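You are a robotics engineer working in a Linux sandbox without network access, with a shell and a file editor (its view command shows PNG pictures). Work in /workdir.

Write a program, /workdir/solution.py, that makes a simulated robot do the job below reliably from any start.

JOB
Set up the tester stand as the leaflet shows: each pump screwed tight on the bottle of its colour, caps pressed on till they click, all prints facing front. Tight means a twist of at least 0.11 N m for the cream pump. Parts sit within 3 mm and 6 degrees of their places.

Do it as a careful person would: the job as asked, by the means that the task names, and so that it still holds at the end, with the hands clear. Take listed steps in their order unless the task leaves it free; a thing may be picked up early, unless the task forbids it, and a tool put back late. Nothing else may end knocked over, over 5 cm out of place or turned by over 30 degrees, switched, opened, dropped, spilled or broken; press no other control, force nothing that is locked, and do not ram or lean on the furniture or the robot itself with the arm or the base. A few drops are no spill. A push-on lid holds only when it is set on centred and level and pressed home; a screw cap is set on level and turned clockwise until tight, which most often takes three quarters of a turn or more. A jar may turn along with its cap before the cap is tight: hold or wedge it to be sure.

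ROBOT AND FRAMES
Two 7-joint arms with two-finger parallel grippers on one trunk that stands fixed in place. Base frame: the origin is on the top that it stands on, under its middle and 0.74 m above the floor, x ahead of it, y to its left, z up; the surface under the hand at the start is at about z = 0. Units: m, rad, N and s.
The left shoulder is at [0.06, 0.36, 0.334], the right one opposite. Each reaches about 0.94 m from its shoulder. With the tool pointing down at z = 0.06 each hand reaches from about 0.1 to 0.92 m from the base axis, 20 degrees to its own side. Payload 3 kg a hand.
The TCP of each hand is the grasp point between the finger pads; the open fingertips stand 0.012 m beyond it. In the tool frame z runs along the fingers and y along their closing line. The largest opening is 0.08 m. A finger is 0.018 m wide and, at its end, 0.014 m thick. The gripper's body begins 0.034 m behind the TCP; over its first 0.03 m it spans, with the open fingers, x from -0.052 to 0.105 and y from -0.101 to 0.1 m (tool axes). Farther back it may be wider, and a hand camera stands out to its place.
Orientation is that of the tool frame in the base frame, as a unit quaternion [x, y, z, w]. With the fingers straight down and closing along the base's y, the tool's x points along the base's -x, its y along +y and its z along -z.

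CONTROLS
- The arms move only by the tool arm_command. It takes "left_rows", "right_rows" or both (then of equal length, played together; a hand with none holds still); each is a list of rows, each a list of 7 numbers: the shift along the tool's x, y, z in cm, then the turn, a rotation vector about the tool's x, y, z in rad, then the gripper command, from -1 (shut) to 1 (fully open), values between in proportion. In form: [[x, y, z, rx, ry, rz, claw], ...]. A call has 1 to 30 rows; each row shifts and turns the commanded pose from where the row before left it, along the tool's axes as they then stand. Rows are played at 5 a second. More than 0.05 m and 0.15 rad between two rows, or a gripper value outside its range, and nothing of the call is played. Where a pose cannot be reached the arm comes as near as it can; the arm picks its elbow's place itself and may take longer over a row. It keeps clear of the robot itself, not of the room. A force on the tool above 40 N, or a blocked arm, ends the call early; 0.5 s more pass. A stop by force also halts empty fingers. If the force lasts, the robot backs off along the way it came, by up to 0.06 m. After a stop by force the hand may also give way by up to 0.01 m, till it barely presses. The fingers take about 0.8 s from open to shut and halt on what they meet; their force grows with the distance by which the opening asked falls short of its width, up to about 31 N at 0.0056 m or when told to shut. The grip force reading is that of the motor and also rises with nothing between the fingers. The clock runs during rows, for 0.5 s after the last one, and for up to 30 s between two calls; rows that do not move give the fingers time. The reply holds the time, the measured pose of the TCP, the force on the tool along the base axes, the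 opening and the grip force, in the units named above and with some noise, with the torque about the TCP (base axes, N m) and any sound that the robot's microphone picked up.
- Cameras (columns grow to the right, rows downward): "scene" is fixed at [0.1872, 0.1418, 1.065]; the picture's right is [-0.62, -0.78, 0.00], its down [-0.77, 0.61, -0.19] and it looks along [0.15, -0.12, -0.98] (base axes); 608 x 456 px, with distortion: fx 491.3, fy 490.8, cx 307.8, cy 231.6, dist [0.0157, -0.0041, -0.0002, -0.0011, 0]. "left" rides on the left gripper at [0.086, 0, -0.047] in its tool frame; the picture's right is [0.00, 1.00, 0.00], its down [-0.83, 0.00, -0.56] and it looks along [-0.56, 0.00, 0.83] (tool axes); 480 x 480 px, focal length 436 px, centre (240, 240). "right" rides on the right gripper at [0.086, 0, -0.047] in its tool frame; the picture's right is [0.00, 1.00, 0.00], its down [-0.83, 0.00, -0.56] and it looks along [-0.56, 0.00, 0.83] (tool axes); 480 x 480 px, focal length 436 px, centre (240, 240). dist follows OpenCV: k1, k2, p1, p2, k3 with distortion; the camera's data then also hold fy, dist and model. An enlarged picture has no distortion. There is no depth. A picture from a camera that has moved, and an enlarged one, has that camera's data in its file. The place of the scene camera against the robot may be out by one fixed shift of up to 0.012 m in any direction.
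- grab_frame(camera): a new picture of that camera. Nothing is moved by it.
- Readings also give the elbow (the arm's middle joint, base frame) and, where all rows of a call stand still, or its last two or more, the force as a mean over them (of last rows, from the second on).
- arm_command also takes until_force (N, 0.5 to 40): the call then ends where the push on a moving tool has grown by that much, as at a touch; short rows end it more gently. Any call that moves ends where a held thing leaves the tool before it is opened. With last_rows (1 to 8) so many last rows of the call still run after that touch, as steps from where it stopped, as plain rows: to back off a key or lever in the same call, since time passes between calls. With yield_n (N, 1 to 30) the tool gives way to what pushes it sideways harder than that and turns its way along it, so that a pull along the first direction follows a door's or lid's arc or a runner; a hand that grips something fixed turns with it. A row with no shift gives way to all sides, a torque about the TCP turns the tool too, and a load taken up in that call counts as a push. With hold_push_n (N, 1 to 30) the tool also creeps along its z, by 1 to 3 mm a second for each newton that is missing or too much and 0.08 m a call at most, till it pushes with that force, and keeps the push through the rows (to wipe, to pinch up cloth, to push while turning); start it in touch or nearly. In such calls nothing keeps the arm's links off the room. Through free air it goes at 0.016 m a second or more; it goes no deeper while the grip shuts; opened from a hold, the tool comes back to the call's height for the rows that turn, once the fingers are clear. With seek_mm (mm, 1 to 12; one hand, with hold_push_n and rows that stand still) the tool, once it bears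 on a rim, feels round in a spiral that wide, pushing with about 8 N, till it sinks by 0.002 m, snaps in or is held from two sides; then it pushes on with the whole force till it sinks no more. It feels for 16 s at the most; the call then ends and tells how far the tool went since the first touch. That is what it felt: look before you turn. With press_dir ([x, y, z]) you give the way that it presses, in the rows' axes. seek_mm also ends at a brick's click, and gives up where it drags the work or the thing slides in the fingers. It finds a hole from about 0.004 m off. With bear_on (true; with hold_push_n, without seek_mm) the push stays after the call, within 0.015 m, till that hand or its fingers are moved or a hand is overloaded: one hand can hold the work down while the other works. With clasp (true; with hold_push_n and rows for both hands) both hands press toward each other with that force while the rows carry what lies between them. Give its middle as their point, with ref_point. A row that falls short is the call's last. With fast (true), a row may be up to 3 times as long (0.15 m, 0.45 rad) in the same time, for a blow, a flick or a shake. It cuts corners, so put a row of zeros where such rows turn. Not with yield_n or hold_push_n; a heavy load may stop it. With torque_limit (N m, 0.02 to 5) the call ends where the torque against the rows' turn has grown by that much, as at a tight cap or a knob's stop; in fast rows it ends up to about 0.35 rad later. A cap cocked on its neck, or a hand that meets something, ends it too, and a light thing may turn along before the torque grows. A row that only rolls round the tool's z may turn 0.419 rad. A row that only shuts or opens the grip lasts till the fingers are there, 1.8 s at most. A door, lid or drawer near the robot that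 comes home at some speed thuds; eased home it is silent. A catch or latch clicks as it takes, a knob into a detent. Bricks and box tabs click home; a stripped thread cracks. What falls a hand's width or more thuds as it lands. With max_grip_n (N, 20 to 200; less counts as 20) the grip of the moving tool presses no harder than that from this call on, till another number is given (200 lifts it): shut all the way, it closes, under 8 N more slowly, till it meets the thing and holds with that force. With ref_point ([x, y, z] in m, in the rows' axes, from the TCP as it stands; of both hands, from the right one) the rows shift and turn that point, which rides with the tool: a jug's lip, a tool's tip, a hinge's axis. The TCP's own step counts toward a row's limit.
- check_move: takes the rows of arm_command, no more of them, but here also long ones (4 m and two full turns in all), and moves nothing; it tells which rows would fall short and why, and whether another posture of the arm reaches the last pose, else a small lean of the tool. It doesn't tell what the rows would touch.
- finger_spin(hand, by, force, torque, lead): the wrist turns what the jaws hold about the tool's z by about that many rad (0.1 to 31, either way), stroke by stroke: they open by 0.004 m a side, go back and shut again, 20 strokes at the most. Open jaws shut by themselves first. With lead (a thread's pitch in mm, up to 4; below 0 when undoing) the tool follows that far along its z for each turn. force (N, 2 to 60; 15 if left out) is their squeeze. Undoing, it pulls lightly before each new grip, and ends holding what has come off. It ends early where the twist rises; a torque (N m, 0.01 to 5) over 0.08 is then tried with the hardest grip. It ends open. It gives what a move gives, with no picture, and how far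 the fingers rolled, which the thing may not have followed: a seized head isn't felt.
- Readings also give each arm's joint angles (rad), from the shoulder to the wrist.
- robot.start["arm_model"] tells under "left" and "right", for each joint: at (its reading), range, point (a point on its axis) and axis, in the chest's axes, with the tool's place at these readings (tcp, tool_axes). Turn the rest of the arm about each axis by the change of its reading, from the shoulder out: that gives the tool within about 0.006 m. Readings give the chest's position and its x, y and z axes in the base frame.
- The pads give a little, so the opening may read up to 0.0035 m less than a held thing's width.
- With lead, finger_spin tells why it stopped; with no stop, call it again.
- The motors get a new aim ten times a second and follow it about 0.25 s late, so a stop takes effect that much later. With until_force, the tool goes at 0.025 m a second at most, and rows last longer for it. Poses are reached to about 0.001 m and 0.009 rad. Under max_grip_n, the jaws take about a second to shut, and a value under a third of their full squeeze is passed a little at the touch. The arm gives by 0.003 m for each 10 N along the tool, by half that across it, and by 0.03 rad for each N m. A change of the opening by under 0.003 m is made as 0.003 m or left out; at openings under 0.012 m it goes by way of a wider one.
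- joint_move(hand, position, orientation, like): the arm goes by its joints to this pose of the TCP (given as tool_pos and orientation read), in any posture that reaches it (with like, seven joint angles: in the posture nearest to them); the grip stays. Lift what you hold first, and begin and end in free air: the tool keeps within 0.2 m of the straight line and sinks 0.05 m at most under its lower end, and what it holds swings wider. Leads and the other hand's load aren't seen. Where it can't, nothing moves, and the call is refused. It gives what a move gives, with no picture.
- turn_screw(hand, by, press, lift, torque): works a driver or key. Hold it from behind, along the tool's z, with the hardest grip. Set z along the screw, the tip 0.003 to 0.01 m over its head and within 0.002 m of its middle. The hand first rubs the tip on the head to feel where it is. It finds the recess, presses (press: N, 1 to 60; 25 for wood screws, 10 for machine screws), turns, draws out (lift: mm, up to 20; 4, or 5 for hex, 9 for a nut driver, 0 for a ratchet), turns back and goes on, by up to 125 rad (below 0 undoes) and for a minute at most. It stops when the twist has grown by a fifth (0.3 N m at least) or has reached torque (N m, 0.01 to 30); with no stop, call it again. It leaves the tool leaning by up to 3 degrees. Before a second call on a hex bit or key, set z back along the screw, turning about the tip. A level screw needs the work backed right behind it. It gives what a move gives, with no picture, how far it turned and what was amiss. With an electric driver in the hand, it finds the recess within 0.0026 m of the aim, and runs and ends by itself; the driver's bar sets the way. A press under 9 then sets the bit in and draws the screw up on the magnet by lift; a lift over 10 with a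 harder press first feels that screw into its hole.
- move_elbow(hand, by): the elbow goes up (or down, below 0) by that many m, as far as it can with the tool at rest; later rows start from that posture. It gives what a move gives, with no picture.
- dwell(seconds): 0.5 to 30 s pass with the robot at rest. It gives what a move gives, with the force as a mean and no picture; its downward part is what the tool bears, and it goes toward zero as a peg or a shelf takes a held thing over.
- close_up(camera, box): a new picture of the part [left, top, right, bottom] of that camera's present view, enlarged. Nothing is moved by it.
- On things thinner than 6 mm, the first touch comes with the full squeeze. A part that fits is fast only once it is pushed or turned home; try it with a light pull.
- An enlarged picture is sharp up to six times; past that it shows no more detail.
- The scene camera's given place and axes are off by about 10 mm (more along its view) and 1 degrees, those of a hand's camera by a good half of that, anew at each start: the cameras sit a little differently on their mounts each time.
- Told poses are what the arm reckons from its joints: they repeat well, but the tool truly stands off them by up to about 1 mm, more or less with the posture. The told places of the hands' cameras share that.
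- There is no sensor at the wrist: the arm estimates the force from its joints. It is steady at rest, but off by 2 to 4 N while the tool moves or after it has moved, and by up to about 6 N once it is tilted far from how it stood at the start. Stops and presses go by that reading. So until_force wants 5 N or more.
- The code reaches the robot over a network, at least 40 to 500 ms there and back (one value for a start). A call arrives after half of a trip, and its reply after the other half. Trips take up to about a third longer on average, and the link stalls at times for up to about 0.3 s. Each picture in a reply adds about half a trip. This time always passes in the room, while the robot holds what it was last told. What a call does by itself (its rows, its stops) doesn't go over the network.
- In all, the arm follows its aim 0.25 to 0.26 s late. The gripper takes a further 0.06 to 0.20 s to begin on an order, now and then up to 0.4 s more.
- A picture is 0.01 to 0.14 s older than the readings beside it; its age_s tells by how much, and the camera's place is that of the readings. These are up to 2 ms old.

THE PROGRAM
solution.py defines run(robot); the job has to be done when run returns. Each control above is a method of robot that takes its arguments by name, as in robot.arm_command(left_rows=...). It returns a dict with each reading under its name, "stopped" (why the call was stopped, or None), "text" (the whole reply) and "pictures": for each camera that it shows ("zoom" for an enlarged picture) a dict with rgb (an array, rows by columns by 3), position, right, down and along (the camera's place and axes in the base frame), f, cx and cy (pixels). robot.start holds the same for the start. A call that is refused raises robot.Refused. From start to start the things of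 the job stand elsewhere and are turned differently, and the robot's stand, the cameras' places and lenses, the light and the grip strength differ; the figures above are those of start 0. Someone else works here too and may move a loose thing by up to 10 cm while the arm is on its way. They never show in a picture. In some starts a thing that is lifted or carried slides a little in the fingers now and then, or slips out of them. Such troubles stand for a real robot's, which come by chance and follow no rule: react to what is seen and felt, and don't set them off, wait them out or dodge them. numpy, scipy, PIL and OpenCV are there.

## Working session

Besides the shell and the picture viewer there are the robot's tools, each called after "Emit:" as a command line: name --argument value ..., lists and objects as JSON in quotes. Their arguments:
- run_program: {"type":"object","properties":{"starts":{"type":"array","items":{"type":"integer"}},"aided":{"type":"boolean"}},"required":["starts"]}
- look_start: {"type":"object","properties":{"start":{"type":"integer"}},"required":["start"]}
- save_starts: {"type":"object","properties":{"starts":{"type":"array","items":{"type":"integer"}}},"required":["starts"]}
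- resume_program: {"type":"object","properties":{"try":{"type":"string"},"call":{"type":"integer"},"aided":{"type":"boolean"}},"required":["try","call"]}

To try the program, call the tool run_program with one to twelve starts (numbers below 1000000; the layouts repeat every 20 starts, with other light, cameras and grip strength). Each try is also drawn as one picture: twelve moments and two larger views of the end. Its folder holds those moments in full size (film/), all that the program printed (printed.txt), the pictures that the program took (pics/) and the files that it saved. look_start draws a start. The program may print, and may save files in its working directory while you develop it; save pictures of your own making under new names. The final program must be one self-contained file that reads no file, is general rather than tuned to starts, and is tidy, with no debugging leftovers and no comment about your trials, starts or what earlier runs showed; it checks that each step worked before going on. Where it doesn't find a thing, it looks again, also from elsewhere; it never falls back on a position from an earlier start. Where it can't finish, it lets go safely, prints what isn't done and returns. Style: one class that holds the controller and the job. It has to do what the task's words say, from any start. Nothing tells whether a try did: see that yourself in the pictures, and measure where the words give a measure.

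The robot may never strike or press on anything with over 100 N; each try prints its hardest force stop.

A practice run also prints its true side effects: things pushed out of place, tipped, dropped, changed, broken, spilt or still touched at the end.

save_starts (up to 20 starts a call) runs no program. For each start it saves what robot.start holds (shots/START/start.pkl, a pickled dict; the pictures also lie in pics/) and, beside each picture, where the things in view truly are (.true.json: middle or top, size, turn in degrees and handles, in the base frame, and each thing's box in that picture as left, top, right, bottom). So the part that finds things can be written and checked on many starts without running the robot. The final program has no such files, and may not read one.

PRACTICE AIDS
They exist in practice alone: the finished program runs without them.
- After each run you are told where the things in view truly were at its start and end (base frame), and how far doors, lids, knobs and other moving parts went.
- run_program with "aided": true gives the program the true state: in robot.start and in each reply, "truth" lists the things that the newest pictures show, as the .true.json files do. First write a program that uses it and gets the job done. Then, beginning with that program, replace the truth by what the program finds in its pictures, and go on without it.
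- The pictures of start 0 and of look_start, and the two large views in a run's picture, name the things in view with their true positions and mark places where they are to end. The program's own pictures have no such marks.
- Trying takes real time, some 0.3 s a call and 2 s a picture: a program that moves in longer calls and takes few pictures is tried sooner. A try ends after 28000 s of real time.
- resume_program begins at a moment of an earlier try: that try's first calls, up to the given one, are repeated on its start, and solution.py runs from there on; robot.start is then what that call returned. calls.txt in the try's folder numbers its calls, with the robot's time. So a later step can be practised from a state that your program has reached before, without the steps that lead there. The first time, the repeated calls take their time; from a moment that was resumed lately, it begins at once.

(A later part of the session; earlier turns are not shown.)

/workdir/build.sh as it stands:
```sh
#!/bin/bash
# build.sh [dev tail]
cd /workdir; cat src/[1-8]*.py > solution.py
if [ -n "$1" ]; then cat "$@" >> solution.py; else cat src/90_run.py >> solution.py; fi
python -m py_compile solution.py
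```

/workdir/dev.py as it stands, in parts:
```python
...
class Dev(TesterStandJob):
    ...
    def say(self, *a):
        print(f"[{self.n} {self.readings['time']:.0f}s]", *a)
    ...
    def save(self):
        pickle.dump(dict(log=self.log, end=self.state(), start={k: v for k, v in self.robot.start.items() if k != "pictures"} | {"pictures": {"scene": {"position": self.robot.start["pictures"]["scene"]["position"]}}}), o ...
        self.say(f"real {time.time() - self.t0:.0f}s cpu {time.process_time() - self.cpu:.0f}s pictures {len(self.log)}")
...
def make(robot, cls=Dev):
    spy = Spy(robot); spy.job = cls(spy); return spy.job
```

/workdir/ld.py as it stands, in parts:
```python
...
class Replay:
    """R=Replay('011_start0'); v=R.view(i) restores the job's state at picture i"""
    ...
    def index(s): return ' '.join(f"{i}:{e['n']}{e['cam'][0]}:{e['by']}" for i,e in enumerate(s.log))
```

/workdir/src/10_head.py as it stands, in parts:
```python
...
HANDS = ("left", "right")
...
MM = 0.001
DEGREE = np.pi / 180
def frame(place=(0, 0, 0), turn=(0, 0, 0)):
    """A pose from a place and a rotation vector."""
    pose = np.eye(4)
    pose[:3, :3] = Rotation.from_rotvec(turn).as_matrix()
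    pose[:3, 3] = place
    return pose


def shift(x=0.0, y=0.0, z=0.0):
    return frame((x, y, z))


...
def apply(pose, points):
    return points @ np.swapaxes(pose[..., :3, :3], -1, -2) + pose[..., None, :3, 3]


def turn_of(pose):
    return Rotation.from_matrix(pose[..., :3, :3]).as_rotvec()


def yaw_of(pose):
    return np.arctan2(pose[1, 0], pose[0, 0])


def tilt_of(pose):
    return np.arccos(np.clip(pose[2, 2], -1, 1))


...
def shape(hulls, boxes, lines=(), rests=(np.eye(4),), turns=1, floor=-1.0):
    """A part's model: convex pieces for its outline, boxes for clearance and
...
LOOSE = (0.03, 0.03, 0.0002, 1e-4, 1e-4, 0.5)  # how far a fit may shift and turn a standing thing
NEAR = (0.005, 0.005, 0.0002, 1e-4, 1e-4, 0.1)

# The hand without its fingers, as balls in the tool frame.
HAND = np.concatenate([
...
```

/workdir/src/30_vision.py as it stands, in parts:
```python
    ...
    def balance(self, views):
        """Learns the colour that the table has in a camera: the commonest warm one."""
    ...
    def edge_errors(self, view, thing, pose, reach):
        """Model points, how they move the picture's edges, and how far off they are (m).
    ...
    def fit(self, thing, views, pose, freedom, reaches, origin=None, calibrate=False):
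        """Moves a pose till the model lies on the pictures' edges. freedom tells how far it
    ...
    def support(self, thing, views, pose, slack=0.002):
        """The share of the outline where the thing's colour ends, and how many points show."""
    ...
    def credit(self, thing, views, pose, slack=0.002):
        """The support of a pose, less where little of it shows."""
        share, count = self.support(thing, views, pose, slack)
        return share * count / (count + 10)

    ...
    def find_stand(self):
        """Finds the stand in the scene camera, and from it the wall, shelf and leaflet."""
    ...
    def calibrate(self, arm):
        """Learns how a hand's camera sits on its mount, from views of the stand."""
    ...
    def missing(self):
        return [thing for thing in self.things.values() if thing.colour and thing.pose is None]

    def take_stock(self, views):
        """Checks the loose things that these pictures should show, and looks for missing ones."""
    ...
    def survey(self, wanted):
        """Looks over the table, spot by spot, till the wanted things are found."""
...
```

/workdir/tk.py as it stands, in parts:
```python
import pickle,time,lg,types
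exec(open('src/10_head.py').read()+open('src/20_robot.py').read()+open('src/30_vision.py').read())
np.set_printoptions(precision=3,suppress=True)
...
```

```bash
cd /workdir && cat src/30_vision.py
```

```text
    # Pictures

    def view_of(self, picture, camera):
        """A picture with its camera's data, in colours relative to the table's."""
        rgb = cv2.GaussianBlur(np.asarray(picture["rgb"], np.float32), (0, 0), 0.6)
        told = shift(*picture["position"])
        told[:3, :3] = Rotation.from_matrix(
            np.array([picture["right"], picture["down"], picture["along"]]).T).as_matrix()
        return Record(camera=camera, told=told, raw=rgb, masks={}, robot=np.full(rgb.shape[:2], 9, np.float32),
                      focal=np.array([picture["f"], picture.get("fy", picture["f"])]),
                      centre=np.array([picture["cx"], picture["cy"]]) - 0.5,
                      lens=np.array(picture.get("dist", np.zeros(5)), float),
                      size=np.array(rgb.shape[1::-1]))

    def snapshot(self, camera):
        """A new picture, with how far off the robot itself stands in each pixel."""
        view = self.view_of(self.call("grab_frame", camera=camera)["pictures"][camera], camera)
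        balls = [POLE - [0, 0, 0, 0.012]]
        for arm in self.arms.values():
            centres, radii = self.arm_balls(arm, self.posture(arm), self.hand_balls(self.width(arm)))
            radii[:len(arm.radii)] -= 0.012
            balls.append(np.column_stack([centres, radii]))
        balls = np.concatenate(balls)
        pixels, depths = self.project(view, balls[:, :3])
        for index in np.argsort(-depths):
            if depths[index] > balls[index, 3] + 0.01:
                cv2.circle(view.robot, tuple(map(int, pixels[index])),
                           int(balls[index, 3] * view.focal[0] / depths[index]), float(depths[index]), -1)
        return view

    def eye(self, view):
        return view.told @ self.mount[view.camera]

    def project(self, view, points):
        """Pixels and depths of points of the base frame."""
        eye = self.eye(view)
        seen = (points - eye[:3, 3]) @ eye[:3, :3]
        flat = seen[..., :2] / np.maximum(seen[..., 2:], 0.01)
        square = np.minimum((flat ** 2).sum(-1, keepdims=True), 1.0)
        flat = flat * (1 + square * (view.lens[0] + square * view.lens[1]))
        return flat * view.focal + view.centre, seen[..., 2]

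    def point_at(self, view, pixels, height):
        """Where the rays through these pixels meet a level plane."""
        eye = self.eye(view)
        flat = (np.asarray(pixels, float) - view.centre) / view.focal
        flat = flat / (1 + view.lens[0] * (flat ** 2).sum(-1, keepdims=True))
        rays = np.concatenate([flat, np.ones_like(flat[..., :1])], -1) @ eye[:3, :3].T
        return eye[:3, 3] + rays * (height - eye[2, 3]) / np.minimum(rays[..., 2:], -0.05)

    @staticmethod
    def sample(image, pixels):
        if not len(pixels):
            return np.zeros(pixels.shape[:-1] + image.shape[2:])
        places = pixels.reshape(len(pixels), -1, 2).astype(np.float32)
        values = cv2.remap(image, places, None, cv2.INTER_LINEAR, borderMode=cv2.BORDER_REPLICATE)
        return values.reshape(pixels.shape[:-1] + image.shape[2:])

    @staticmethod
    def chroma(rgb):
        """Redness, yellowness and brightness."""
        red, green, blue = np.moveaxis(rgb, -1, 0)
        total = red + green + blue
        scale = 1.5 / (total + 0.2)
        return (red - green) * scale, ((red + green) / 2 - blue) * 1.15 * scale, total / 3

    def balance(self, views):
        """Learns the colour that the table has in a camera: the commonest warm one."""
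        rgb = np.concatenate([view.raw[::4, ::4].reshape(-1, 3) for view in views])
        red, yellow, bright = self.chroma(rgb / 150)
        warm = (bright > 0.45) & (bright < 1.55) & (yellow > 0.05)
        counts, reds, yellows = np.histogram2d(
            red[warm], yellow[warm], [np.arange(-0.1, 0.2, 0.004), np.arange(0, 0.32, 0.004)])
        counts = cv2.GaussianBlur(counts, (0, 0), 2)
        peaks = np.argwhere((counts == cv2.dilate(counts, np.ones((7, 7))))
                            & (counts > 0.3 * counts.max()))
        row, column = peaks[peaks[:, 1].argmax()]
        table = warm & (np.hypot(red - reds[row] - 0.002, yellow - yellows[column] - 0.002) < 0.02)
        self.table_colour[views[0].camera] = np.median(rgb[table], 0)
        for view in views:
            view.masks = {}

    def mask(self, view, colour):
        """How much each pixel has this colour, from 0 to 1."""
        if not view.masks:
            view.image = view.raw / self.table_colour[view.camera].astype(np.float32)
            view.masks["chroma"] = self.chroma(cv2.GaussianBlur(view.image, (0, 0), 0.8))
        if colour not in view.masks:
            red, yellow, bright = view.masks["chroma"]
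            warmth, across = 0.55 * red + 0.83 * yellow, red - 0.68 * yellow
            tests = {
                "green": lambda: ramp(-red, 0.08, 0.2) * ramp(yellow, -0.1, -0.05),
                "pink": lambda: ramp(across, 0.07, 0.18) * ramp(red, 0.04, 0.1),
                "orange": lambda: ramp(warmth, 0.3, 0.42) * ramp(red, 0.12, 0.18),
                "yellow": lambda: ramp(-across, 0.025, 0.07) * ramp(red, -0.05, -0.02),
                "wood": lambda: (ramp(warmth, 0.08, 0.16) * ramp(-warmth, -0.42, -0.34)
                                 * ramp(-abs(across), -0.07, -0.04)),
                "teal": lambda: (ramp(-red, 0.045, 0.075) * ramp(-yellow, 0.06, 0.1)
                                 * ramp(bright, 0.4, 0.5)),
                "white": lambda: (ramp(-yellow, 0.02, 0.05) * ramp(-abs(red + 0.015), -0.05, -0.035)
                                  * ramp(bright, 0.4, 0.55)),
                "slate": lambda: np.maximum(ramp(-yellow, 0.04, 0.08) * ramp(-bright, -1.1, -0.9),
                                            ramp(-bright, -0.2, -0.12)),
            }
            view.masks[colour] = tests[colour]().astype(np.float32)
        return view.masks[colour]

    # Fitting models to pictures

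    @staticmethod
    def behind(eye, points, boxes, grow):
        """Which points have one of the boxes between them and the eye."""
        way = eye - points
        way = np.where(abs(way) < 1e-9, 1e-9, way)[:, None]
        near = (boxes[:, 0] - grow - points[:, None]) / way
        far = (boxes[:, 1] + grow - points[:, None]) / way
        enter, leave = np.minimum(near, far).max(-1), np.maximum(near, far).min(-1)
        return ((enter < leave) & (leave > 0) & (enter < 1)).any(1)

    def visible(self, view, points, thing):
        """Which points lie in the picture, not hidden by the robot or by other things."""
        pixels, depth = self.project(view, points)
        shown = (depth > 0.03) & ((pixels > 4) & (pixels < view.size - 5)).all(1)
        column, row = np.clip(pixels, 0, view.size - 1).astype(int).T
        shown &= view.robot[row, column] > depth - 0.012
        eye = self.eye(view)[:3, 3]
        for other in self.things.values():
            if other is not thing and other.pose is not None and shown.any():
                local = apply(inverse(other.pose), np.vstack([eye, points]))
                lifted = local[1:] + unit(local[0] - local[1:]) * 0.004
                shown &= ~self.behind(local[0], lifted, other.shape.boxes, 0.0007)
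        return shown

    def outline(self, view, thing, pose):
        """Visible points on a thing's outline, with outward normals in the picture."""
        points, normals, polygons = [], [], []
        for hull in thing.shape.hulls:
            pixels, depth = self.project(view, apply(pose, hull))
            if depth.min() < 0.015:
                return np.zeros((0, 3)), np.zeros((0, 2))
            ring = cv2.convexHull(pixels.astype(np.float32), returnPoints=False)[:, 0]
            ring = np.append(ring, ring[0])
            sides = np.diff(pixels[ring], axis=0)
            outward = unit(sides[:, ::-1] * [1, -1])
            arc = np.append(0, np.cumsum(length(sides) + 1e-6))
            step = max(3.0, thing.shape.size / 50 * view.focal[0] / depth.mean())
            where = np.interp(np.arange(step / 2, arc[-1], step), arc, np.arange(len(arc)))
            side = where.astype(int)
            points.append(hull[ring[side]] + (where - side)[:, None]
                          * (hull[ring[side + 1]] - hull[ring[side]]))
            normals.append(outward[side])
            polygons.append((outward, (outward * pixels[ring[:-1]]).sum(1)))
        owner = np.repeat(np.arange(len(points)), [len(part) for part in points])
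        points, normals = np.concatenate(points), np.concatenate(normals)
        keep = points[:, 2] > thing.shape.floor
        points = apply(pose, points)
        pixels = self.project(view, points)[0] + normals
        for index, (outward, offset) in enumerate(polygons):
            keep &= (owner == index) | ((pixels @ outward.T - offset).max(1) > 1)
        keep &= self.visible(view, points, thing)
        return points[keep], normals[keep]

    def inner_lines(self, view, thing, pose):
        """Visible points on the lines within a thing's outline, with their normals."""
        points, ways, facing = np.moveaxis(thing.shape.lines, 1, 0)
        eye = apply(inverse(pose), self.eye(view)[None, :3, 3])[0]
        keep = (unit(eye - points) * facing).sum(1) > 0.2
        keep &= ~self.behind(eye, points, thing.shape.boxes, -0.0003)
        ahead, points = apply(pose, points + ways * MM), apply(pose, points)
        keep &= self.visible(view, points, thing)
        along = self.project(view, ahead[keep])[0] - self.project(view, points[keep])[0]
        return points[keep], unit(along[:, ::-1] * [1, -1])

    def profiles(self, image, pixels, normals, steps):
        """The picture across each edge, averaged a little along it."""
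        along = normals[:, None, None, ::-1] * [1, -1] * np.array([-2, 0, 2])[:, None]
        across = normals[:, None, None] * steps[:, None, None]
        return self.sample(image, pixels[:, None, None] + across + along).mean(2)

    def colour_steps(self, mask, pixels, normals, reach):
        """How far outward the colour ends at each point, and how clearly."""
        width = int(np.clip(reach / 3, 2, 6))
        steps = np.arange(-int(reach) - width, int(reach) + width) + 0.5
        total = np.cumsum(np.pad(self.profiles(mask, pixels, normals, steps), ((0, 0), (1, 0))), 1)
        drop = (2 * total[:, width:-width] - total[:, :-2 * width] - total[:, 2 * width:]) / width
        offsets = np.arange(-int(reach), int(reach) + 1)
        best = (drop * np.exp(-0.3 * (offsets / reach) ** 2)).argmax(1)
        return offsets[best], ramp(drop[np.arange(len(best)), best], 0.2, 0.6)

    def sharp_edges(self, image, pixels, normals, reach):
        """The nearest edge at each point to a fraction of a pixel, and how clear it is."""
        steps = np.arange(-reach - 1, reach + 1.1, 0.5)
        profile = self.profiles(image, pixels, normals, steps)
        slope = length(profile[:, 2:] - profile[:, :-2])
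        before, peak, after = slope[:, :-2], slope[:, 1:-1], slope[:, 2:]
        steps = steps[2:-2]
        worth = np.sqrt(peak) * (peak >= before) * (peak >= after) * np.exp(-0.5 * (steps / reach) ** 2)
        best = np.arange(len(worth)), worth.argmax(1)
        bend = np.minimum(before[best] - 2 * peak[best] + after[best], -1e-9)
        offsets = steps[best[1]] + np.clip(0.25 * (before[best] - after[best]) / bend, -0.25, 0.25)
        return offsets, ramp(peak[best], 0.008, 0.03) * (worth[best] > 0)

    def edge_errors(self, view, thing, pose, reach):
        """Model points, how they move the picture's edges, and how far off they are (m).
        A reach above 0 looks that far for the end of the thing's colour, one below 0 for a
        sharp edge; 0 takes the sharp edges close by, with those inside the outline."""
        points, normals = self.outline(view, thing, pose)
        mask = self.mask(view, thing.colour)
        if not reach:
            points, normals = map(np.concatenate, zip((points, normals),
                                                      self.inner_lines(view, thing, pose)))
        if len(points) < 6:
            return None
        pixels, depth = self.project(view, points)
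        pixel = depth / view.focal[0]
        if reach > 0:
            offsets, clear = self.colour_steps(mask, pixels, normals, max(3, reach / pixel.mean()))
            spread = np.maximum(pixel, reach / 3)
        else:
            offsets, clear = self.sharp_edges(view.image, pixels, normals,
                                              np.clip(round((-reach or 0.0008) / pixel.mean()), 2, 8))
            spread = np.hypot(0.4 * pixel, 0.00015)
        inward = -(normals * (pixels - view.centre) / view.focal).sum(1)
        return points, np.column_stack([normals, inward]), offsets * pixel, spread, clear

    def fit(self, thing, views, pose, freedom, reaches, origin=None, calibrate=False):
        """Moves a pose till the model lies on the pictures' edges. freedom tells how far it
        may shift and turn (m, rad): about its middle, or in the frame origin. With
        calibrate, the camera's place on its mount is fitted as well."""
        axes = np.eye(3) if origin is None else origin[:3, :3]
        camera = views[0].camera
        moved = np.zeros(12)
        stiffness = 1 / np.append(freedom, np.repeat([0.01, 0.015], 3) if calibrate
                                  else np.full(6, 1e-7)) ** 2
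        for reach in reaches:
            pivot = apply(pose, thing.shape.middle[None])[0] if origin is None else origin[:3, 3]
            rows = []
            for view in views:
                found = self.edge_errors(view, thing, pose, reach)
                if found is None:
                    continue
                points, push, error, spread, clear = found
                eye = self.eye(view)
                way, seen = push @ eye[:3, :3].T, (points - eye[:3, 3]) @ eye[:3, :3]
                rows.append(np.column_stack([
                    way @ axes, np.cross(points - pivot, way) @ axes, -push, -np.cross(seen, push),
                    error, spread, clear * min(1, 60 / len(points))]))
            if not rows:
                break
            rows = np.concatenate(rows)
            slopes, (error, spread, clear) = rows[:, :12], rows[:, 12:].T
            step = np.zeros(12)
            for looseness in (4, 2, 1.5, 1.5, 1.5):
                weight = clear / (spread ** 2 + ((error - slopes @ step) / looseness) ** 2)
                step = np.linalg.solve((slopes.T * weight) @ slopes + np.diag(stiffness),
                                       (slopes.T * weight) @ error - stiffness * moved)
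            moved += step
            pose = frame(pivot + axes @ step[:3], axes @ step[3:6]) @ shift(*-pivot) @ pose
            if calibrate:
                self.mount[camera] = self.mount[camera] @ frame(step[6:9], step[9:])
        return pose

    def support(self, thing, views, pose, slack=0.002):
        """The share of the outline where the thing's colour ends, and how many points show."""
        total = count = 0
        for view in views:
            points, normals = self.outline(view, thing, pose)
            if len(points):
                pixels, depth = self.project(view, points)
                step = normals * np.maximum(2.0, slack * view.focal[0] / depth)[:, None]
                mask = self.mask(view, thing.colour)
                total += (self.sample(mask, pixels - step) - self.sample(mask, pixels + step)).sum()
                count += len(points)
        return total / max(count, 1), count

    # Finding things

    def blobs(self, thing, view, height):
        """Places on the table where a patch of the thing's colour and size shows."""
        mask = ((self.mask(view, thing.colour) > 0.5) & (view.robot > 5)).astype(np.uint8)
        for other in self.things.values():
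            for hull in other.shape.hulls if other is not thing and other.pose is not None else ():
                pixels, depth = self.project(view, apply(other.pose, hull))
                if depth.min() > 0.03:
                    cv2.fillConvexPoly(mask, cv2.convexHull(pixels.astype(np.int32)), 0)
        mask = cv2.morphologyEx(mask, cv2.MORPH_OPEN, np.ones((3, 3), np.uint8))
        mask = cv2.morphologyEx(mask, cv2.MORPH_CLOSE, np.ones((7, 7), np.uint8))
        _, _, stats, centres = cv2.connectedComponentsWithStats(mask)
        places = self.point_at(view, centres[1:], height)
        depths = self.project(view, places)[1]
        share = stats[1:, cv2.CC_STAT_AREA] * (depths / view.focal[0]) ** 2 / thing.shape.area
        keep = (share > 0.2) & (share < 3) & (length(places[:, :2]) < 1.1)
        keep &= self.visible(view, places, thing) & (self.room_gaps(places, 0.0, [thing]) > 0.002)
        return [(min(part, 1 / part), view, place) for part, place in zip(share[keep], places[keep])]

    def guesses(self, thing, views):
        """Poses that a thing may have, the likelier ones first."""
        rack = self.things["rack"]
        if thing.kind == "pump" and rack.pose is not None:
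            for x in (-0.055, 0, 0.055):
                yield rack.pose @ shift(x, 0, 0.074)
        for rest in thing.shape.rests:
            middle = apply(rest, thing.shape.middle[None])[0]
            found = [blob for view in views for blob in self.blobs(thing, view, middle[2])]
            for _, view, place in sorted(found, key=lambda blob: -blob[0])[:8]:
                reach = thing.shape.size / 8
                yaws = np.linspace(0, 2 * np.pi, thing.shape.turns, endpoint=False)
                poses = [self.fit(thing, [view], shift(*place) @ spin(z=yaw) @ shift(*-middle) @ rest,
                                  LOOSE, (reach, reach / 2, reach / 3)) for yaw in yaws]
                yield max(poses, key=lambda pose: self.credit(thing, [view], pose, reach / 4))

    def credit(self, thing, views, pose, slack=0.002):
        """The support of a pose, less where little of it shows."""
        share, count = self.support(thing, views, pose, slack)
        return share * count / (count + 10)

    def locate(self, thing, views):
        """Looks for a thing all over some pictures; tells whether it was found."""
        best, thing.pose, thing.front = 0.42, None, 0.0
        found = None
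        for pose in self.guesses(thing, views):
            pose = self.fit(thing, views, pose, LOOSE, (0.008, 0.005, 0.003, 0, 0))
            credit = self.credit(thing, views, pose)
            if credit > best:
                best, found = credit, pose
            if credit > 0.7:
                break
        if found is not None:
            self.adopt(thing, views, found)
        return found is not None

    def confirm(self, thing, views):
        """Refines a thing's pose where it was last seen; tells whether it is still there."""
        pose = self.fit(thing, views, thing.pose, NEAR, (0.005, 0.003, 0.002, 0, 0))
        there = self.credit(thing, views, pose) > 0.4
        if there:
            self.adopt(thing, views, pose)
        return there

    def adopt(self, thing, views, pose):
        """Takes a pose for a thing, turned so that its print lies on the model's front."""
        thing.pose = pose
        if thing.kind == "card" and not thing.placed:
            self.things["rest"].pose = pose @ shift(z=-0.008)
        if thing.kind in PRINTS:
            half_turn = spin(z=np.pi)
            thing.front += sum(self.print_shows(thing, view, pose) - self.print_shows(thing, view, pose @ half_turn)
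                               for view in views)
            if thing.front < 0:
                thing.pose, thing.front = pose @ half_turn, -thing.front

    def print_shows(self, thing, view, pose):
        """Up to 1 where the model's front shows a print, down to -1 where it shows plain."""
        points = apply(pose, PRINTS[thing.kind][:, :3])
        eye = self.eye(view)[:3, 3]
        facing = unit(eye - points[0]) @ -pose[:3, 1]
        shown = self.visible(view, points, thing)
        if facing < 0.2 or shown.mean() < 0.5:
            return 0.0
        self.mask(view, thing.colour)
        colours = self.sample(view.image, self.project(view, points[shown])[0])
        low, middle, high = np.percentile(colours, (8, 50, 92), axis=0)
        if thing.kind == "bottle":
            printed = ramp(middle.min() / middle.max(), 0.65, 0.85)
        else:
            printed = ramp((high - low)[1] / high[1], 0.12, 0.3)
        return (2 * printed - 1) * shown.mean() * ramp(facing * 0.3 / length(eye - points[0]), 0.12, 0.6)

    # Looking about

    def viewpoint(self, arms, target, distance, headings=None, leans=(0, 20, 34), thing=None):
        """The easiest arm and posture from which a camera sees a point, or None. The camera
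        looks toward a heading (rad), leaning from straight down (degrees)."""
        headings = np.arange(0, 360, 30) * DEGREE if headings is None else headings
        choices = []
        for heading, lean in product(headings, np.array(leans) * DEGREE):
            eye = target - distance * np.array([np.sin(lean) * np.cos(heading),
                                                np.sin(lean) * np.sin(heading), -np.cos(lean)])
            pose = shift(*eye) @ pointing(heading, lean - CAMERA_PITCH) @ shift(*-CAMERA_PLACE)
            sight = np.linspace(target + 0.05 * unit(eye - target), eye, 14)
            hidden = (self.room_gaps(sight, 0.0, [thing]) < 0.012).any()
            for arm in arms:
                carried = self.carried_by(arm)
                other = self.other(arm)
                if self.hand_gaps(pose[None], carried).min() > 0.02:
                    found = self.best_posture(arm, [pose], carried,
                                              partner=None if other.load else self.parking(other))
                    if found:
                        choices.append((found[0] + 3 * hidden + 0.6 * (arm is not self.active), arm, found[1]))
        return min(choices, key=lambda choice: choice[0])[1:] if choices else None

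    def look_at(self, target, distance, arms=None, **options):
        """A list with a picture of a point from a hand's camera; empty if none can see it."""
        found = self.viewpoint(arms or self.arms.values(), target, distance, **options)
        if not found:
            return []
        self.take_turn(*found)
        return [self.snapshot(found[0].hand)]

    def find_stand(self):
        """Finds the stand in the scene camera, and from it the wall, shelf and leaflet."""
        for reach in (None, 0.36, 0.28):
            for arm in self.arms.values() if reach else ():
                pose = self.tool(arm)
                pose[:3, 3] = arm.base + unit((pose[:3, 3] - arm.base) * [1, 1, 0]) * reach + 0.38 * UP
                self.glide(arm, pose)
            for camera in ("scene", *HANDS) if reach else ("scene",):
                views = [self.snapshot(camera)]
                self.balance(views)
                if self.locate(self.stand, views):
                    return self.furnish()
        raise Setback("the stand was not found")

    def furnish(self):
        if self.stand.pose[:2, 1] @ self.stand.pose[:2, 3] < 0:
            self.stand.pose = self.stand.pose @ spin(z=np.pi)
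        self.things["shelf"].pose = self.stand.pose
        self.things["leaflet"].pose = self.stand.pose @ frame((0, 0.228, 0.14), (-29 * DEGREE, 0, 0))

    def calibrate(self, arm):
        """Learns how a hand's camera sits on its mount, from views of the stand."""
        middle = self.stand.pose[:3, 3]
        outward = np.arctan2(*(middle - arm.base)[1::-1])
        views = []
        for heading, leans in ((-100, (10, 25)), (-35, (35, 25)), (0, (-5, 5)), (35, (35, 25)), (100, (10, 25))):
            views += self.look_at(middle, 0.38, [arm], leans=leans, thing=self.stand,
                                  headings=outward + np.array([heading - 15, heading, heading + 15]) * DEGREE)
        if len(views) < 3:
            raise Setback(f"the {arm.hand} camera cannot be brought over the stand")
        self.balance(views)
        pose = self.stand.pose
        for reaches in ((0.04, 0.03, 0.02, 0.012, 0.008, 0.005, 0.003), (-0.004, -0.003, -0.002, -0.002, 0, 0, 0, 0)):
            pose = self.fit(self.stand, views, pose, (0.03, 0.03, 0.0003, 0.001, 0.001, 0.1), reaches,
                            calibrate=True)
        if self.credit(self.stand, views, pose) < 0.5:
            raise Setback(f"the {arm.hand} camera does not see the stand where it should")
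        self.stand.pose = pose
        self.furnish()
        return views

    def missing(self):
        return [thing for thing in self.things.values() if thing.colour and thing.pose is None]

    def take_stock(self, views):
        """Checks the loose things that these pictures should show, and looks for missing ones."""
        for thing in self.things.values():
            if thing.colour and thing.pose is not None and thing is not self.stand and not thing.placed:
                if self.support(thing, views, thing.pose)[1] > 25 and not self.confirm(thing, views):
                    thing.pose = None
        for thing in self.missing():
            self.locate(thing, views)

    def survey(self, wanted):
        """Looks over the table, spot by spot, till the wanted things are found."""
        views = []
        for leans, spots in (((0, 15), ((-0.2, 0.08), (-0.46, 0.06), (-0.45, -0.16), (-0.15, -0.2),
                                        (0.12, -0.22), (0.4, -0.18), (0.32, 0.08))),
                             ((25, 35), product((-0.6, -0.35, -0.1, 0.15, 0.4, 0.6), (-0.32, -0.1, 0.12)))):
            for x, y in spots:
                if all(thing.pose is not None for thing in wanted):
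                    return
                views += self.look_at((self.stand.pose @ shift(x, y))[:3, 3], 0.42, leans=leans)
                self.take_stock(views[-2:])
```

```bash
cd /workdir && cat dev.py r_survey.py ld.py rv.py t2.py; ls runs
```

```text
import pickle, time, traceback, sys
np.set_printoptions(precision=4, suppress=True, linewidth=170)
TRUE_NAME = {"bottle": "hand cream bottle", "pump": "cream pump", "cap": "dust cap", "block": "price block",
             "card": "poster card", "rack": "pump rack"}
TRUE_MID = {"bottle": .0475, "pump": -.01, "cap": .0145, "block": .013, "card": .09, "rack": .037}
class Dev(TesterStandJob):
    def __init__(self, robot):
        super().__init__(robot); self.log = []; self.n = 0; self.truth = []; self.t0 = time.time(); self.cpu = time.process_time()
    def say(self, *a):
        print(f"[{self.n} {self.readings['time']:.0f}s]", *a)
    def call(self, control, **k):
        try:
            return super().call(control, **k)
        except self.robot.Refused as e:
            self.say("REFUSED", control, str(e)[:200]); raise
    def heard_reply(self, control, k, reply):
        self.n += 1; self.reply = reply
        if reply.get("stopped") and not ("until_force" in k and "as much as was asked" in reply["stopped"]):
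            self.say("STOP", control, reply["stopped"][:130])
        if reply.get("heard"): self.say("heard", reply["heard"])
        if control == "grab_frame": self.truth = reply.get("truth") or []
    def snapshot(self, camera):
        v = super().snapshot(camera); pic = self.reply["pictures"][camera]
        self.log.append(dict(n=self.n, cam=camera, by=sys._getframe(1).f_code.co_name + "<" + sys._getframe(2).f_code.co_name,
            pic={**pic, "rgb": cv2.imencode(".png", np.asarray(pic["rgb"]))[1].tobytes()}, truth=self.truth,
            readings={k: x for k, x in self.readings.items() if k not in ("pictures", "text", "truth", "arm_model")}, state=self.state()))
        v.truth = self.truth
        return v
    def state(self):
        return dict(mount=dict(self.mount), table=dict(self.table_colour),
                    things={k: (t.pose, t.placed, t.front) for k, t in self.things.items()},
                    arms={h: (a.load and a.load.name, a.grasp, a.opening) for h, a in self.arms.items()})
    def err(self, thing, truth=None):
        c = [t for t in (self.truth if truth is None else truth) if t["name"] == TRUE_NAME.get(thing.kind)]
        if not c or thing.pose is None: return ""
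        mid = (thing.pose @ shift(z=TRUE_MID[thing.kind]))[:3, 3]
        t = min(c, key=lambda t: length(mid - t["centre"]))
        dy = (yaw_of(thing.pose) / DEGREE - t["yaw"] + 180) % 360 - 180
        return f"err {np.round((mid - t['centre']) / MM, 1)}" + (f" yaw {dy:.1f}" if thing.kind in ("bottle", "block", "card", "rack") else "") + f" tilt {tilt_of(thing.pose) / DEGREE:.1f}/{t['tilt']}"
    def save(self):
        pickle.dump(dict(log=self.log, end=self.state(), start={k: v for k, v in self.robot.start.items() if k != "pictures"} | {"pictures": {"scene": {"position": self.robot.start["pictures"]["scene"]["position"]}}}), open("log.pkl", "wb"))
        self.say(f"real {time.time() - self.t0:.0f}s cpu {time.process_time() - self.cpu:.0f}s pictures {len(self.log)}")
class Spy:
    def __init__(self, robot): self.r = robot; self.start = robot.start; self.Refused = robot.Refused; self.job = None
    def __getattr__(self, name):
        def f(**k):
            reply = getattr(self.r, name)(**k); self.job.heard_reply(name, k, reply); return reply
        return f
def make(robot, cls=Dev):
    spy = Spy(robot); spy.job = cls(spy); return spy.job
def run(robot):
    j = make(robot)
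    try:
        j.find_stand(); j.say("stand", j.stand.pose[:3, 3])
        views = []
        for arm in j.arms.values():
            views += j.calibrate(arm)
            j.say(arm.hand, "stand", j.stand.pose[:3, 3], round(yaw_of(j.stand.pose) / DEGREE, 2), "mount", j.mount[arm.hand][:3, 3] / MM, turn_of(j.mount[arm.hand]) / DEGREE)
        j.take_stock(views); j.say("missing", [t.name for t in j.missing()])
        j.survey(j.missing())
        truth = [t for e in j.log for t in e["truth"]]
        for t in j.things.values():
            if t.colour: print(t.name, None if t.pose is None else t.pose[:3, 3], j.err(t, truth), round(t.front, 1))
    except Setback as e:
        j.say("SETBACK", e)
    finally:
        j.save()
import pickle,time,lg,glob,json,sys
exec(''.join(open(f).read() for f in sorted(glob.glob('src/[1-8]*.py'))))
np.set_printoptions(precision=4,suppress=True,linewidth=170)
class Fake:
    class Refused(Exception): pass
    def __init__(s,start): s.start=start
    def grab_frame(s,camera): return {'pictures':{camera:s.start['pictures'][camera]}}
def job(s): return TesterStandJob(Fake(pickle.load(open(f'shots/{s}/start.pkl','rb'))))
def show(j,v,things=None,sc=1,poses=None):
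    im=cv2.resize(np.clip(v.raw,0,255).astype(np.uint8),None,fx=sc,fy=sc,interpolation=cv2.INTER_CUBIC)
    for k,th in enumerate(things or j.things.values()):
        pose=th.pose if poses is None else poses[k]
        if pose is None or not th.colour: continue
        for P,col in((j.outline(v,th,pose)[0],(255,0,0)),(j.inner_lines(v,th,pose)[0],(0,80,255))):
            for u in (j.project(v,P)[0]+.5)*sc-.5: cv2.circle(im,(int(u[0]*16),int(u[1]*16)),12,col,-1,cv2.LINE_AA,4)
    return im
exec(open('dev.py').read())
class Replay:
    """R=Replay('011_start0'); v=R.view(i) restores the job's state at picture i"""
    def __init__(s,run):
        s.d=pickle.load(open(f'runs/{run}/log.pkl','rb')); s.log=s.d['log']; s.fake=Fake(s.d['start']); s.j=Dev(s.fake); s.j.readings=s.log[0]['readings']
    def restore(s,st):
        j=s.j; j.mount=dict(st['mount']); j.table_colour=dict(st['table'])
        for k,(p,pl,fr) in st['things'].items():
            if k in j.things: t=j.things[k]; t.pose,t.placed,t.front=p,pl,fr
        for h,(l,g,o) in st['arms'].items(): a=j.arms[h]; a.load,a.grasp,a.opening=j.things[l] if l else None,g,o
    def view(s,i,restore=True):
        e=s.log[i]; j=s.j
        if restore: s.restore(e['state'])
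        j.readings=e['readings']; j.truth=e['truth']
        pic={**e['pic'],'rgb':cv2.imdecode(np.frombuffer(e['pic']['rgb'],np.uint8),1)}
        s.fake.grab_frame=lambda camera:{'pictures':{camera:pic}}
        v=TesterStandJob.snapshot(j,e['cam']); v.truth=e['truth']; return v
    def index(s): return ' '.join(f"{i}:{e['n']}{e['cam'][0]}:{e['by']}" for i,e in enumerate(s.log))
# rv.py RUN ncols scale idx..   (overlay = the state just after that picture was used)
from ld import *
R=Replay(sys.argv[1])
if len(sys.argv)<3: print(R.index()); sys.exit()
ims=[]; idx=[int(i)%len(R.log) for i in sys.argv[4:]]
for i in idx:
    v=R.view(i); nxt=R.log[i+1]['state'] if i+1<len(R.log) else R.d['end']
    held=[a.load for a in R.j.arms.values() if a.load]; R.restore(nxt)
    for a in R.j.arms.values():
        if a.load and a.load in held: a.load.pose=R.j.tool(a)@inverse(a.grasp)
        elif a.load: a.load.pose=R.log[i]['state']['things'][a.load.name][0]
    ims.append(show(R.j,v))
lg.mont(ims,'pics/a.png',int(sys.argv[2]),float(sys.argv[3]),[f"{i} n{R.log[i]['n']} {R.log[i]['by']}" for i in idx])
from ld import *
ims=[]
for run,P in (('011_start12',frame((.36,-.1,0),(0,0,-QUARTER))),('011_start15',frame((.36,-.2,0),(0,0,-QUARTER)))):
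    R=Replay(run); j=R.j; idx=[i for i,e in enumerate(R.log) if 'calibrate' in e['by'] and e['cam']=='left']; V=[R.view(i) for i in idx]; j.balance(V)
    j.fit(j.stand,V[1:],P,[1e-6]*6,(.02,.01,.005,.003,.002,0,0,0,0),calibrate=True); M=j.mount['left'].copy()
    for v in V:
        j.mount['left']=M.copy(); e0=j.edge_errors(v,j.stand,P,0)
        j.fit(j.stand,[v],P,[1e-6]*6,(0,)*8,calibrate=True); e=j.edge_errors(v,j.stand,P,0)
        print(run,j.mount['left'][:3,3]/MM,turn_of(j.mount['left'])/DEGREE,round(float(np.median(abs(e0[2]))/MM),2),round(float(np.median(abs(e[2]))/MM),2))
    j.mount['left']=M; j.stand.pose=P
    im=show(j,V[0],sc=3); ims.append(im[250:1150,150:1300])
lg.mont(ims,'pics/a.png',2,.8)
002_start1
003_start17
004_start0
005_start0
006_start0
007_start0
008_start0
009_start0
010_start0
011_start0
011_start12
011_start15
011_start7
```

```bash
cd /workdir && python - <<'E'
s=open('src/30_vision.py').read()
old=s[s.index("    def fit(self, thing, views"):s.index("    def support(self")]
new='''    def fit(self, thing, views, pose, freedom, reaches, origin=None, calibrate=False):
        """Moves a pose till the model lies on the pictures' edges. freedom tells how far it
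        may shift and turn (m, rad): about its middle, or in the frame origin. With
        calibrate, the camera's place on its mount and the arm's error in each picture are
        fitted as well."""
        axes = np.eye(3) if origin is None else origin[:3, :3]
        if calibrate:
            freedom = np.concatenate([freedom, MOUNT_ERROR, *[ARM_ERROR] * len(views)])
        stiffness, moved = 1 / np.square(freedom), np.zeros(len(freedom))
        for reach in reaches:
            pivot = apply(pose, thing.shape.middle[None])[0] if origin is None else origin[:3, 3]
            rows = []
            for view in views:
                found = self.edge_errors(view, thing, pose, reach)
                if found is None:
                    continue
                points, push, error, spread, clear = found
                eye = self.eye(view)
                way, seen = push @ eye[:3, :3].T, (points - eye[:3, 3]) @ eye[:3, :3]
                slopes = [way @ axes, np.cross(points - pivot, way) @ axes]
                if calibrate:
                    own = -np.column_stack([push, np.cross(seen, push)])
                    slopes += [own] + [own * (other is view) for other in views]
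                rows.append(np.column_stack([error, spread, clear * min(1, 60 / len(points)), *slopes]))
            if not rows:
                break
            rows = np.concatenate(rows)
            (error, spread, clear), slopes = rows[:, :3].T, rows[:, 3:]
            step = np.zeros(len(freedom))
            for looseness in (4, 2, 1.5, 1.5, 1.5):
                weight = clear / (spread ** 2 + ((error - slopes @ step) / looseness) ** 2)
                step = np.linalg.solve((slopes.T * weight) @ slopes + np.diag(stiffness),
                                       (slopes.T * weight) @ error - stiffness * moved)
            moved += step
            pose = frame(pivot + axes @ step[:3], axes @ step[3:6]) @ shift(*-pivot) @ pose
            if calibrate:
                mount, *errors = (frame(*part) for part in step[6:].reshape(-1, 2, 3))
                self.mount[views[0].camera] = self.mount[views[0].camera] @ mount
                for view, error in zip(views, errors):
                    view.error = view.error @ error
        return pose

'''
s=s.replace(old,new)
s=s.replace("return view.told @ self.mount[view.camera]","return view.told @ self.mount[view.camera] @ view.error")
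s=s.replace("""        return Record(camera=camera, told=told, raw=rgb, masks={}, robot=np.full(rgb.shape[:2], 9, np.float32),
""","""        return Record(camera=camera, told=told, error=np.eye(4), raw=rgb, masks={},
                      robot=np.full(rgb.shape[:2], 9, np.float32),
""")
open('src/30_vision.py','w').write(s)
s=open('src/10_head.py').read()
s=s.replace("NEAR = (0.005, 0.005, 0.0002, 1e-4, 1e-4, 0.1)\n","NEAR = (0.005, 0.005, 0.0002, 1e-4, 1e-4, 0.1)\nMOUNT_ERROR, ARM_ERROR = np.repeat([0.007, 0.007], 3), np.repeat([0.0005, 0.001], 3)\n")
open('src/10_head.py','w').write(s)
E
cat > t2.py <<'E'
from ld import *
import ld
T={'011_start0':(.36,.1,-90),'011_start12':(.36,-.1,-90),'011_start15':(.36,-.2,-90),'011_start7':(.3950,-.1700,-45)}
for run,t in T.items():
    R=Replay(run); j=R.j
    for cam in HANDS:
        idx=[i for i,e in enumerate(R.log) if 'calibrate' in e['by'] and e['cam']==cam]
        if not idx: continue
        V=[R.view(i) for i in idx]; j.balance(V); pose=j.stand.pose
        for reaches in ((0.04, 0.03, 0.02, 0.012, 0.008, 0.005, 0.003), (-0.004, -0.003, -0.002, -0.002, 0, 0, 0, 0)):
            pose=j.fit(j.stand,V,pose,(0.03, 0.03, 0.0003, 0.001, 0.001, 0.1),reaches,calibrate=True)
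            print(run,cam,len(V),((pose[:3,3]-[*t[:2],0])/MM).round(1),round(yaw_of(pose)/DEGREE-t[2],2),'tilt',round(tilt_of(pose)/DEGREE,2),'M',(j.mount[cam][:3,3]/MM).round(1),(turn_of(j.mount[cam])/DEGREE).round(2), 'res',[round(float(np.median(abs(j.edge_errors(v,j.stand,pose,0)[2]))/MM),2) for v in V], 'cr',round(j.credit(j.stand,V,pose),2))
        print('    ',' '.join(str((v.error[:3,3]/MM).round(1))+str((turn_of(v.error)/DEGREE).round(2)) for v in V))
E
python t2.py
```

```text
011_start0 left 5 [-0.6 -0.   0.1] -0.17 tilt 0.04 M [ 5.7 -5.9 12.2] [-0.47  0.19  0.01] res [0.64, 0.62, 0.3, 0.52, 0.3] cr 0.94
011_start0 left 5 [-0.1 -0.3  0. ] 0.01 tilt 0.05 M [ 3.7 -2.  13.8] [ 0.03  0.48 -0.1 ] res [0.08, 0.1, 0.07, 0.05, 0.05] cr 0.89
     [ 0.1  0.  -0. ][-0.01 -0.01 -0.03] [-0. -0. -0.][0.02 0.   0.01] [ 0.  -0.1  0.2][-0.    0.02  0.01] [-0.1  0.1 -0.2][-0.01 -0.    0.01] [-0.   0.   0.1][ 0.    0.   -0.01]
011_start12 left 5 [-0.6 -0.2 -0.1] -0.14 tilt 0.05 M [ 6.9 -1.2 -0.6] [-0.41 -0.04 -0.24] res [0.67, 0.8, 0.58, 0.31, 0.15] cr 0.92
011_start12 left 5 [ 0.3 -0.4 -0.1] -0.01 tilt 0.05 M [5.  2.  0.2] [-0.03  0.23 -0.26] res [0.09, 0.09, 0.06, 0.1, 0.05] cr 0.87
     [ 0.1 -0.1  0. ][-0.01 -0.02 -0.02] [-0.1  0.2 -0.2][-0.    0.02 -0.02] [0.  0.1 0. ][-0.02  0.02 -0.  ] [ 0.2 -0.2 -0.3][ 0.04 -0.    0.04] [-0.1 -0.   0.4][-0.01 -0.01 -0.01]
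011_start15 left 5 [-0.5  1.2  0.1] 0.13 tilt 0.01 M [ 0.6 -5.9  5.5] [ 0.03 -0.01  0.  ] res [0.71, 0.59, 0.6, 0.28, 0.17] cr 0.91
011_start15 left 5 [0.2 0.7 0.1] 0.11 tilt 0.04 M [-1.7 -1.8  6.4] [0.58 0.31 0.11] res [0.08, 0.1, 0.07, 0.1, 0.06] cr 0.87
     [-0.2 -0.1  0.1][-0.   -0.02  0.04] [-0.1 -0.1 -0.1][ 0.02  0.03 -0.06] [ 0.1  0.6 -0.1][-0.06  0.01  0.06] [ 0.2 -0.1 -0. ][ 0.02  0.   -0.01] [ 0.  -0.2  0.1][ 0.03 -0.01 -0.02]
011_start7 left 5 [0.  0.1 0.1] 0.03 tilt 0.08 M [ 0.5 -6.4  3.9] [-0.3  -0.11  0.12] res [0.6, 0.65, 0.85, 0.25, 0.51] cr 0.9
011_start7 left 5 [0.7 0.5 0. ] 0.18 tilt 0.05 M [-0.6 -1.2  6. ] [0.35 0.11 0.01] res [0.13, 0.17, 0.13, 0.12, 0.1] cr 0.79
     [-0.1 -0.   0.1][-0. -0. -0.] [ 0.1 -0.1  0.1][ 0.02 -0.02  0.01] [-0.2  0.  -0. ][ 0.02 -0.01 -0.01] [0.1 0.1 0.1][-0.01  0.02  0.01] [ 0.   0.1 -0.3][-0.02  0.01 -0.01]
```

```bash
cd /workdir && cat > r_survey.py <<'E'
def run(robot):
    j = make(robot)
    try:
        j.find_stand()
        views = []
        for arm in j.arms.values():
            views += j.calibrate(arm)
            j.say(arm.hand, j.stand.pose[:3, 3], round(yaw_of(j.stand.pose) / DEGREE, 2))
        j.take_stock(views); j.say("missing", len(j.missing()))
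        j.survey(j.missing())
        j.say("missing", [t.name for t in j.missing()])
    except Setback as e:
        j.say("SETBACK", e)
    finally:
        j.save()
E
./build.sh dev.py r_survey.py
```

```text
(no output)
```

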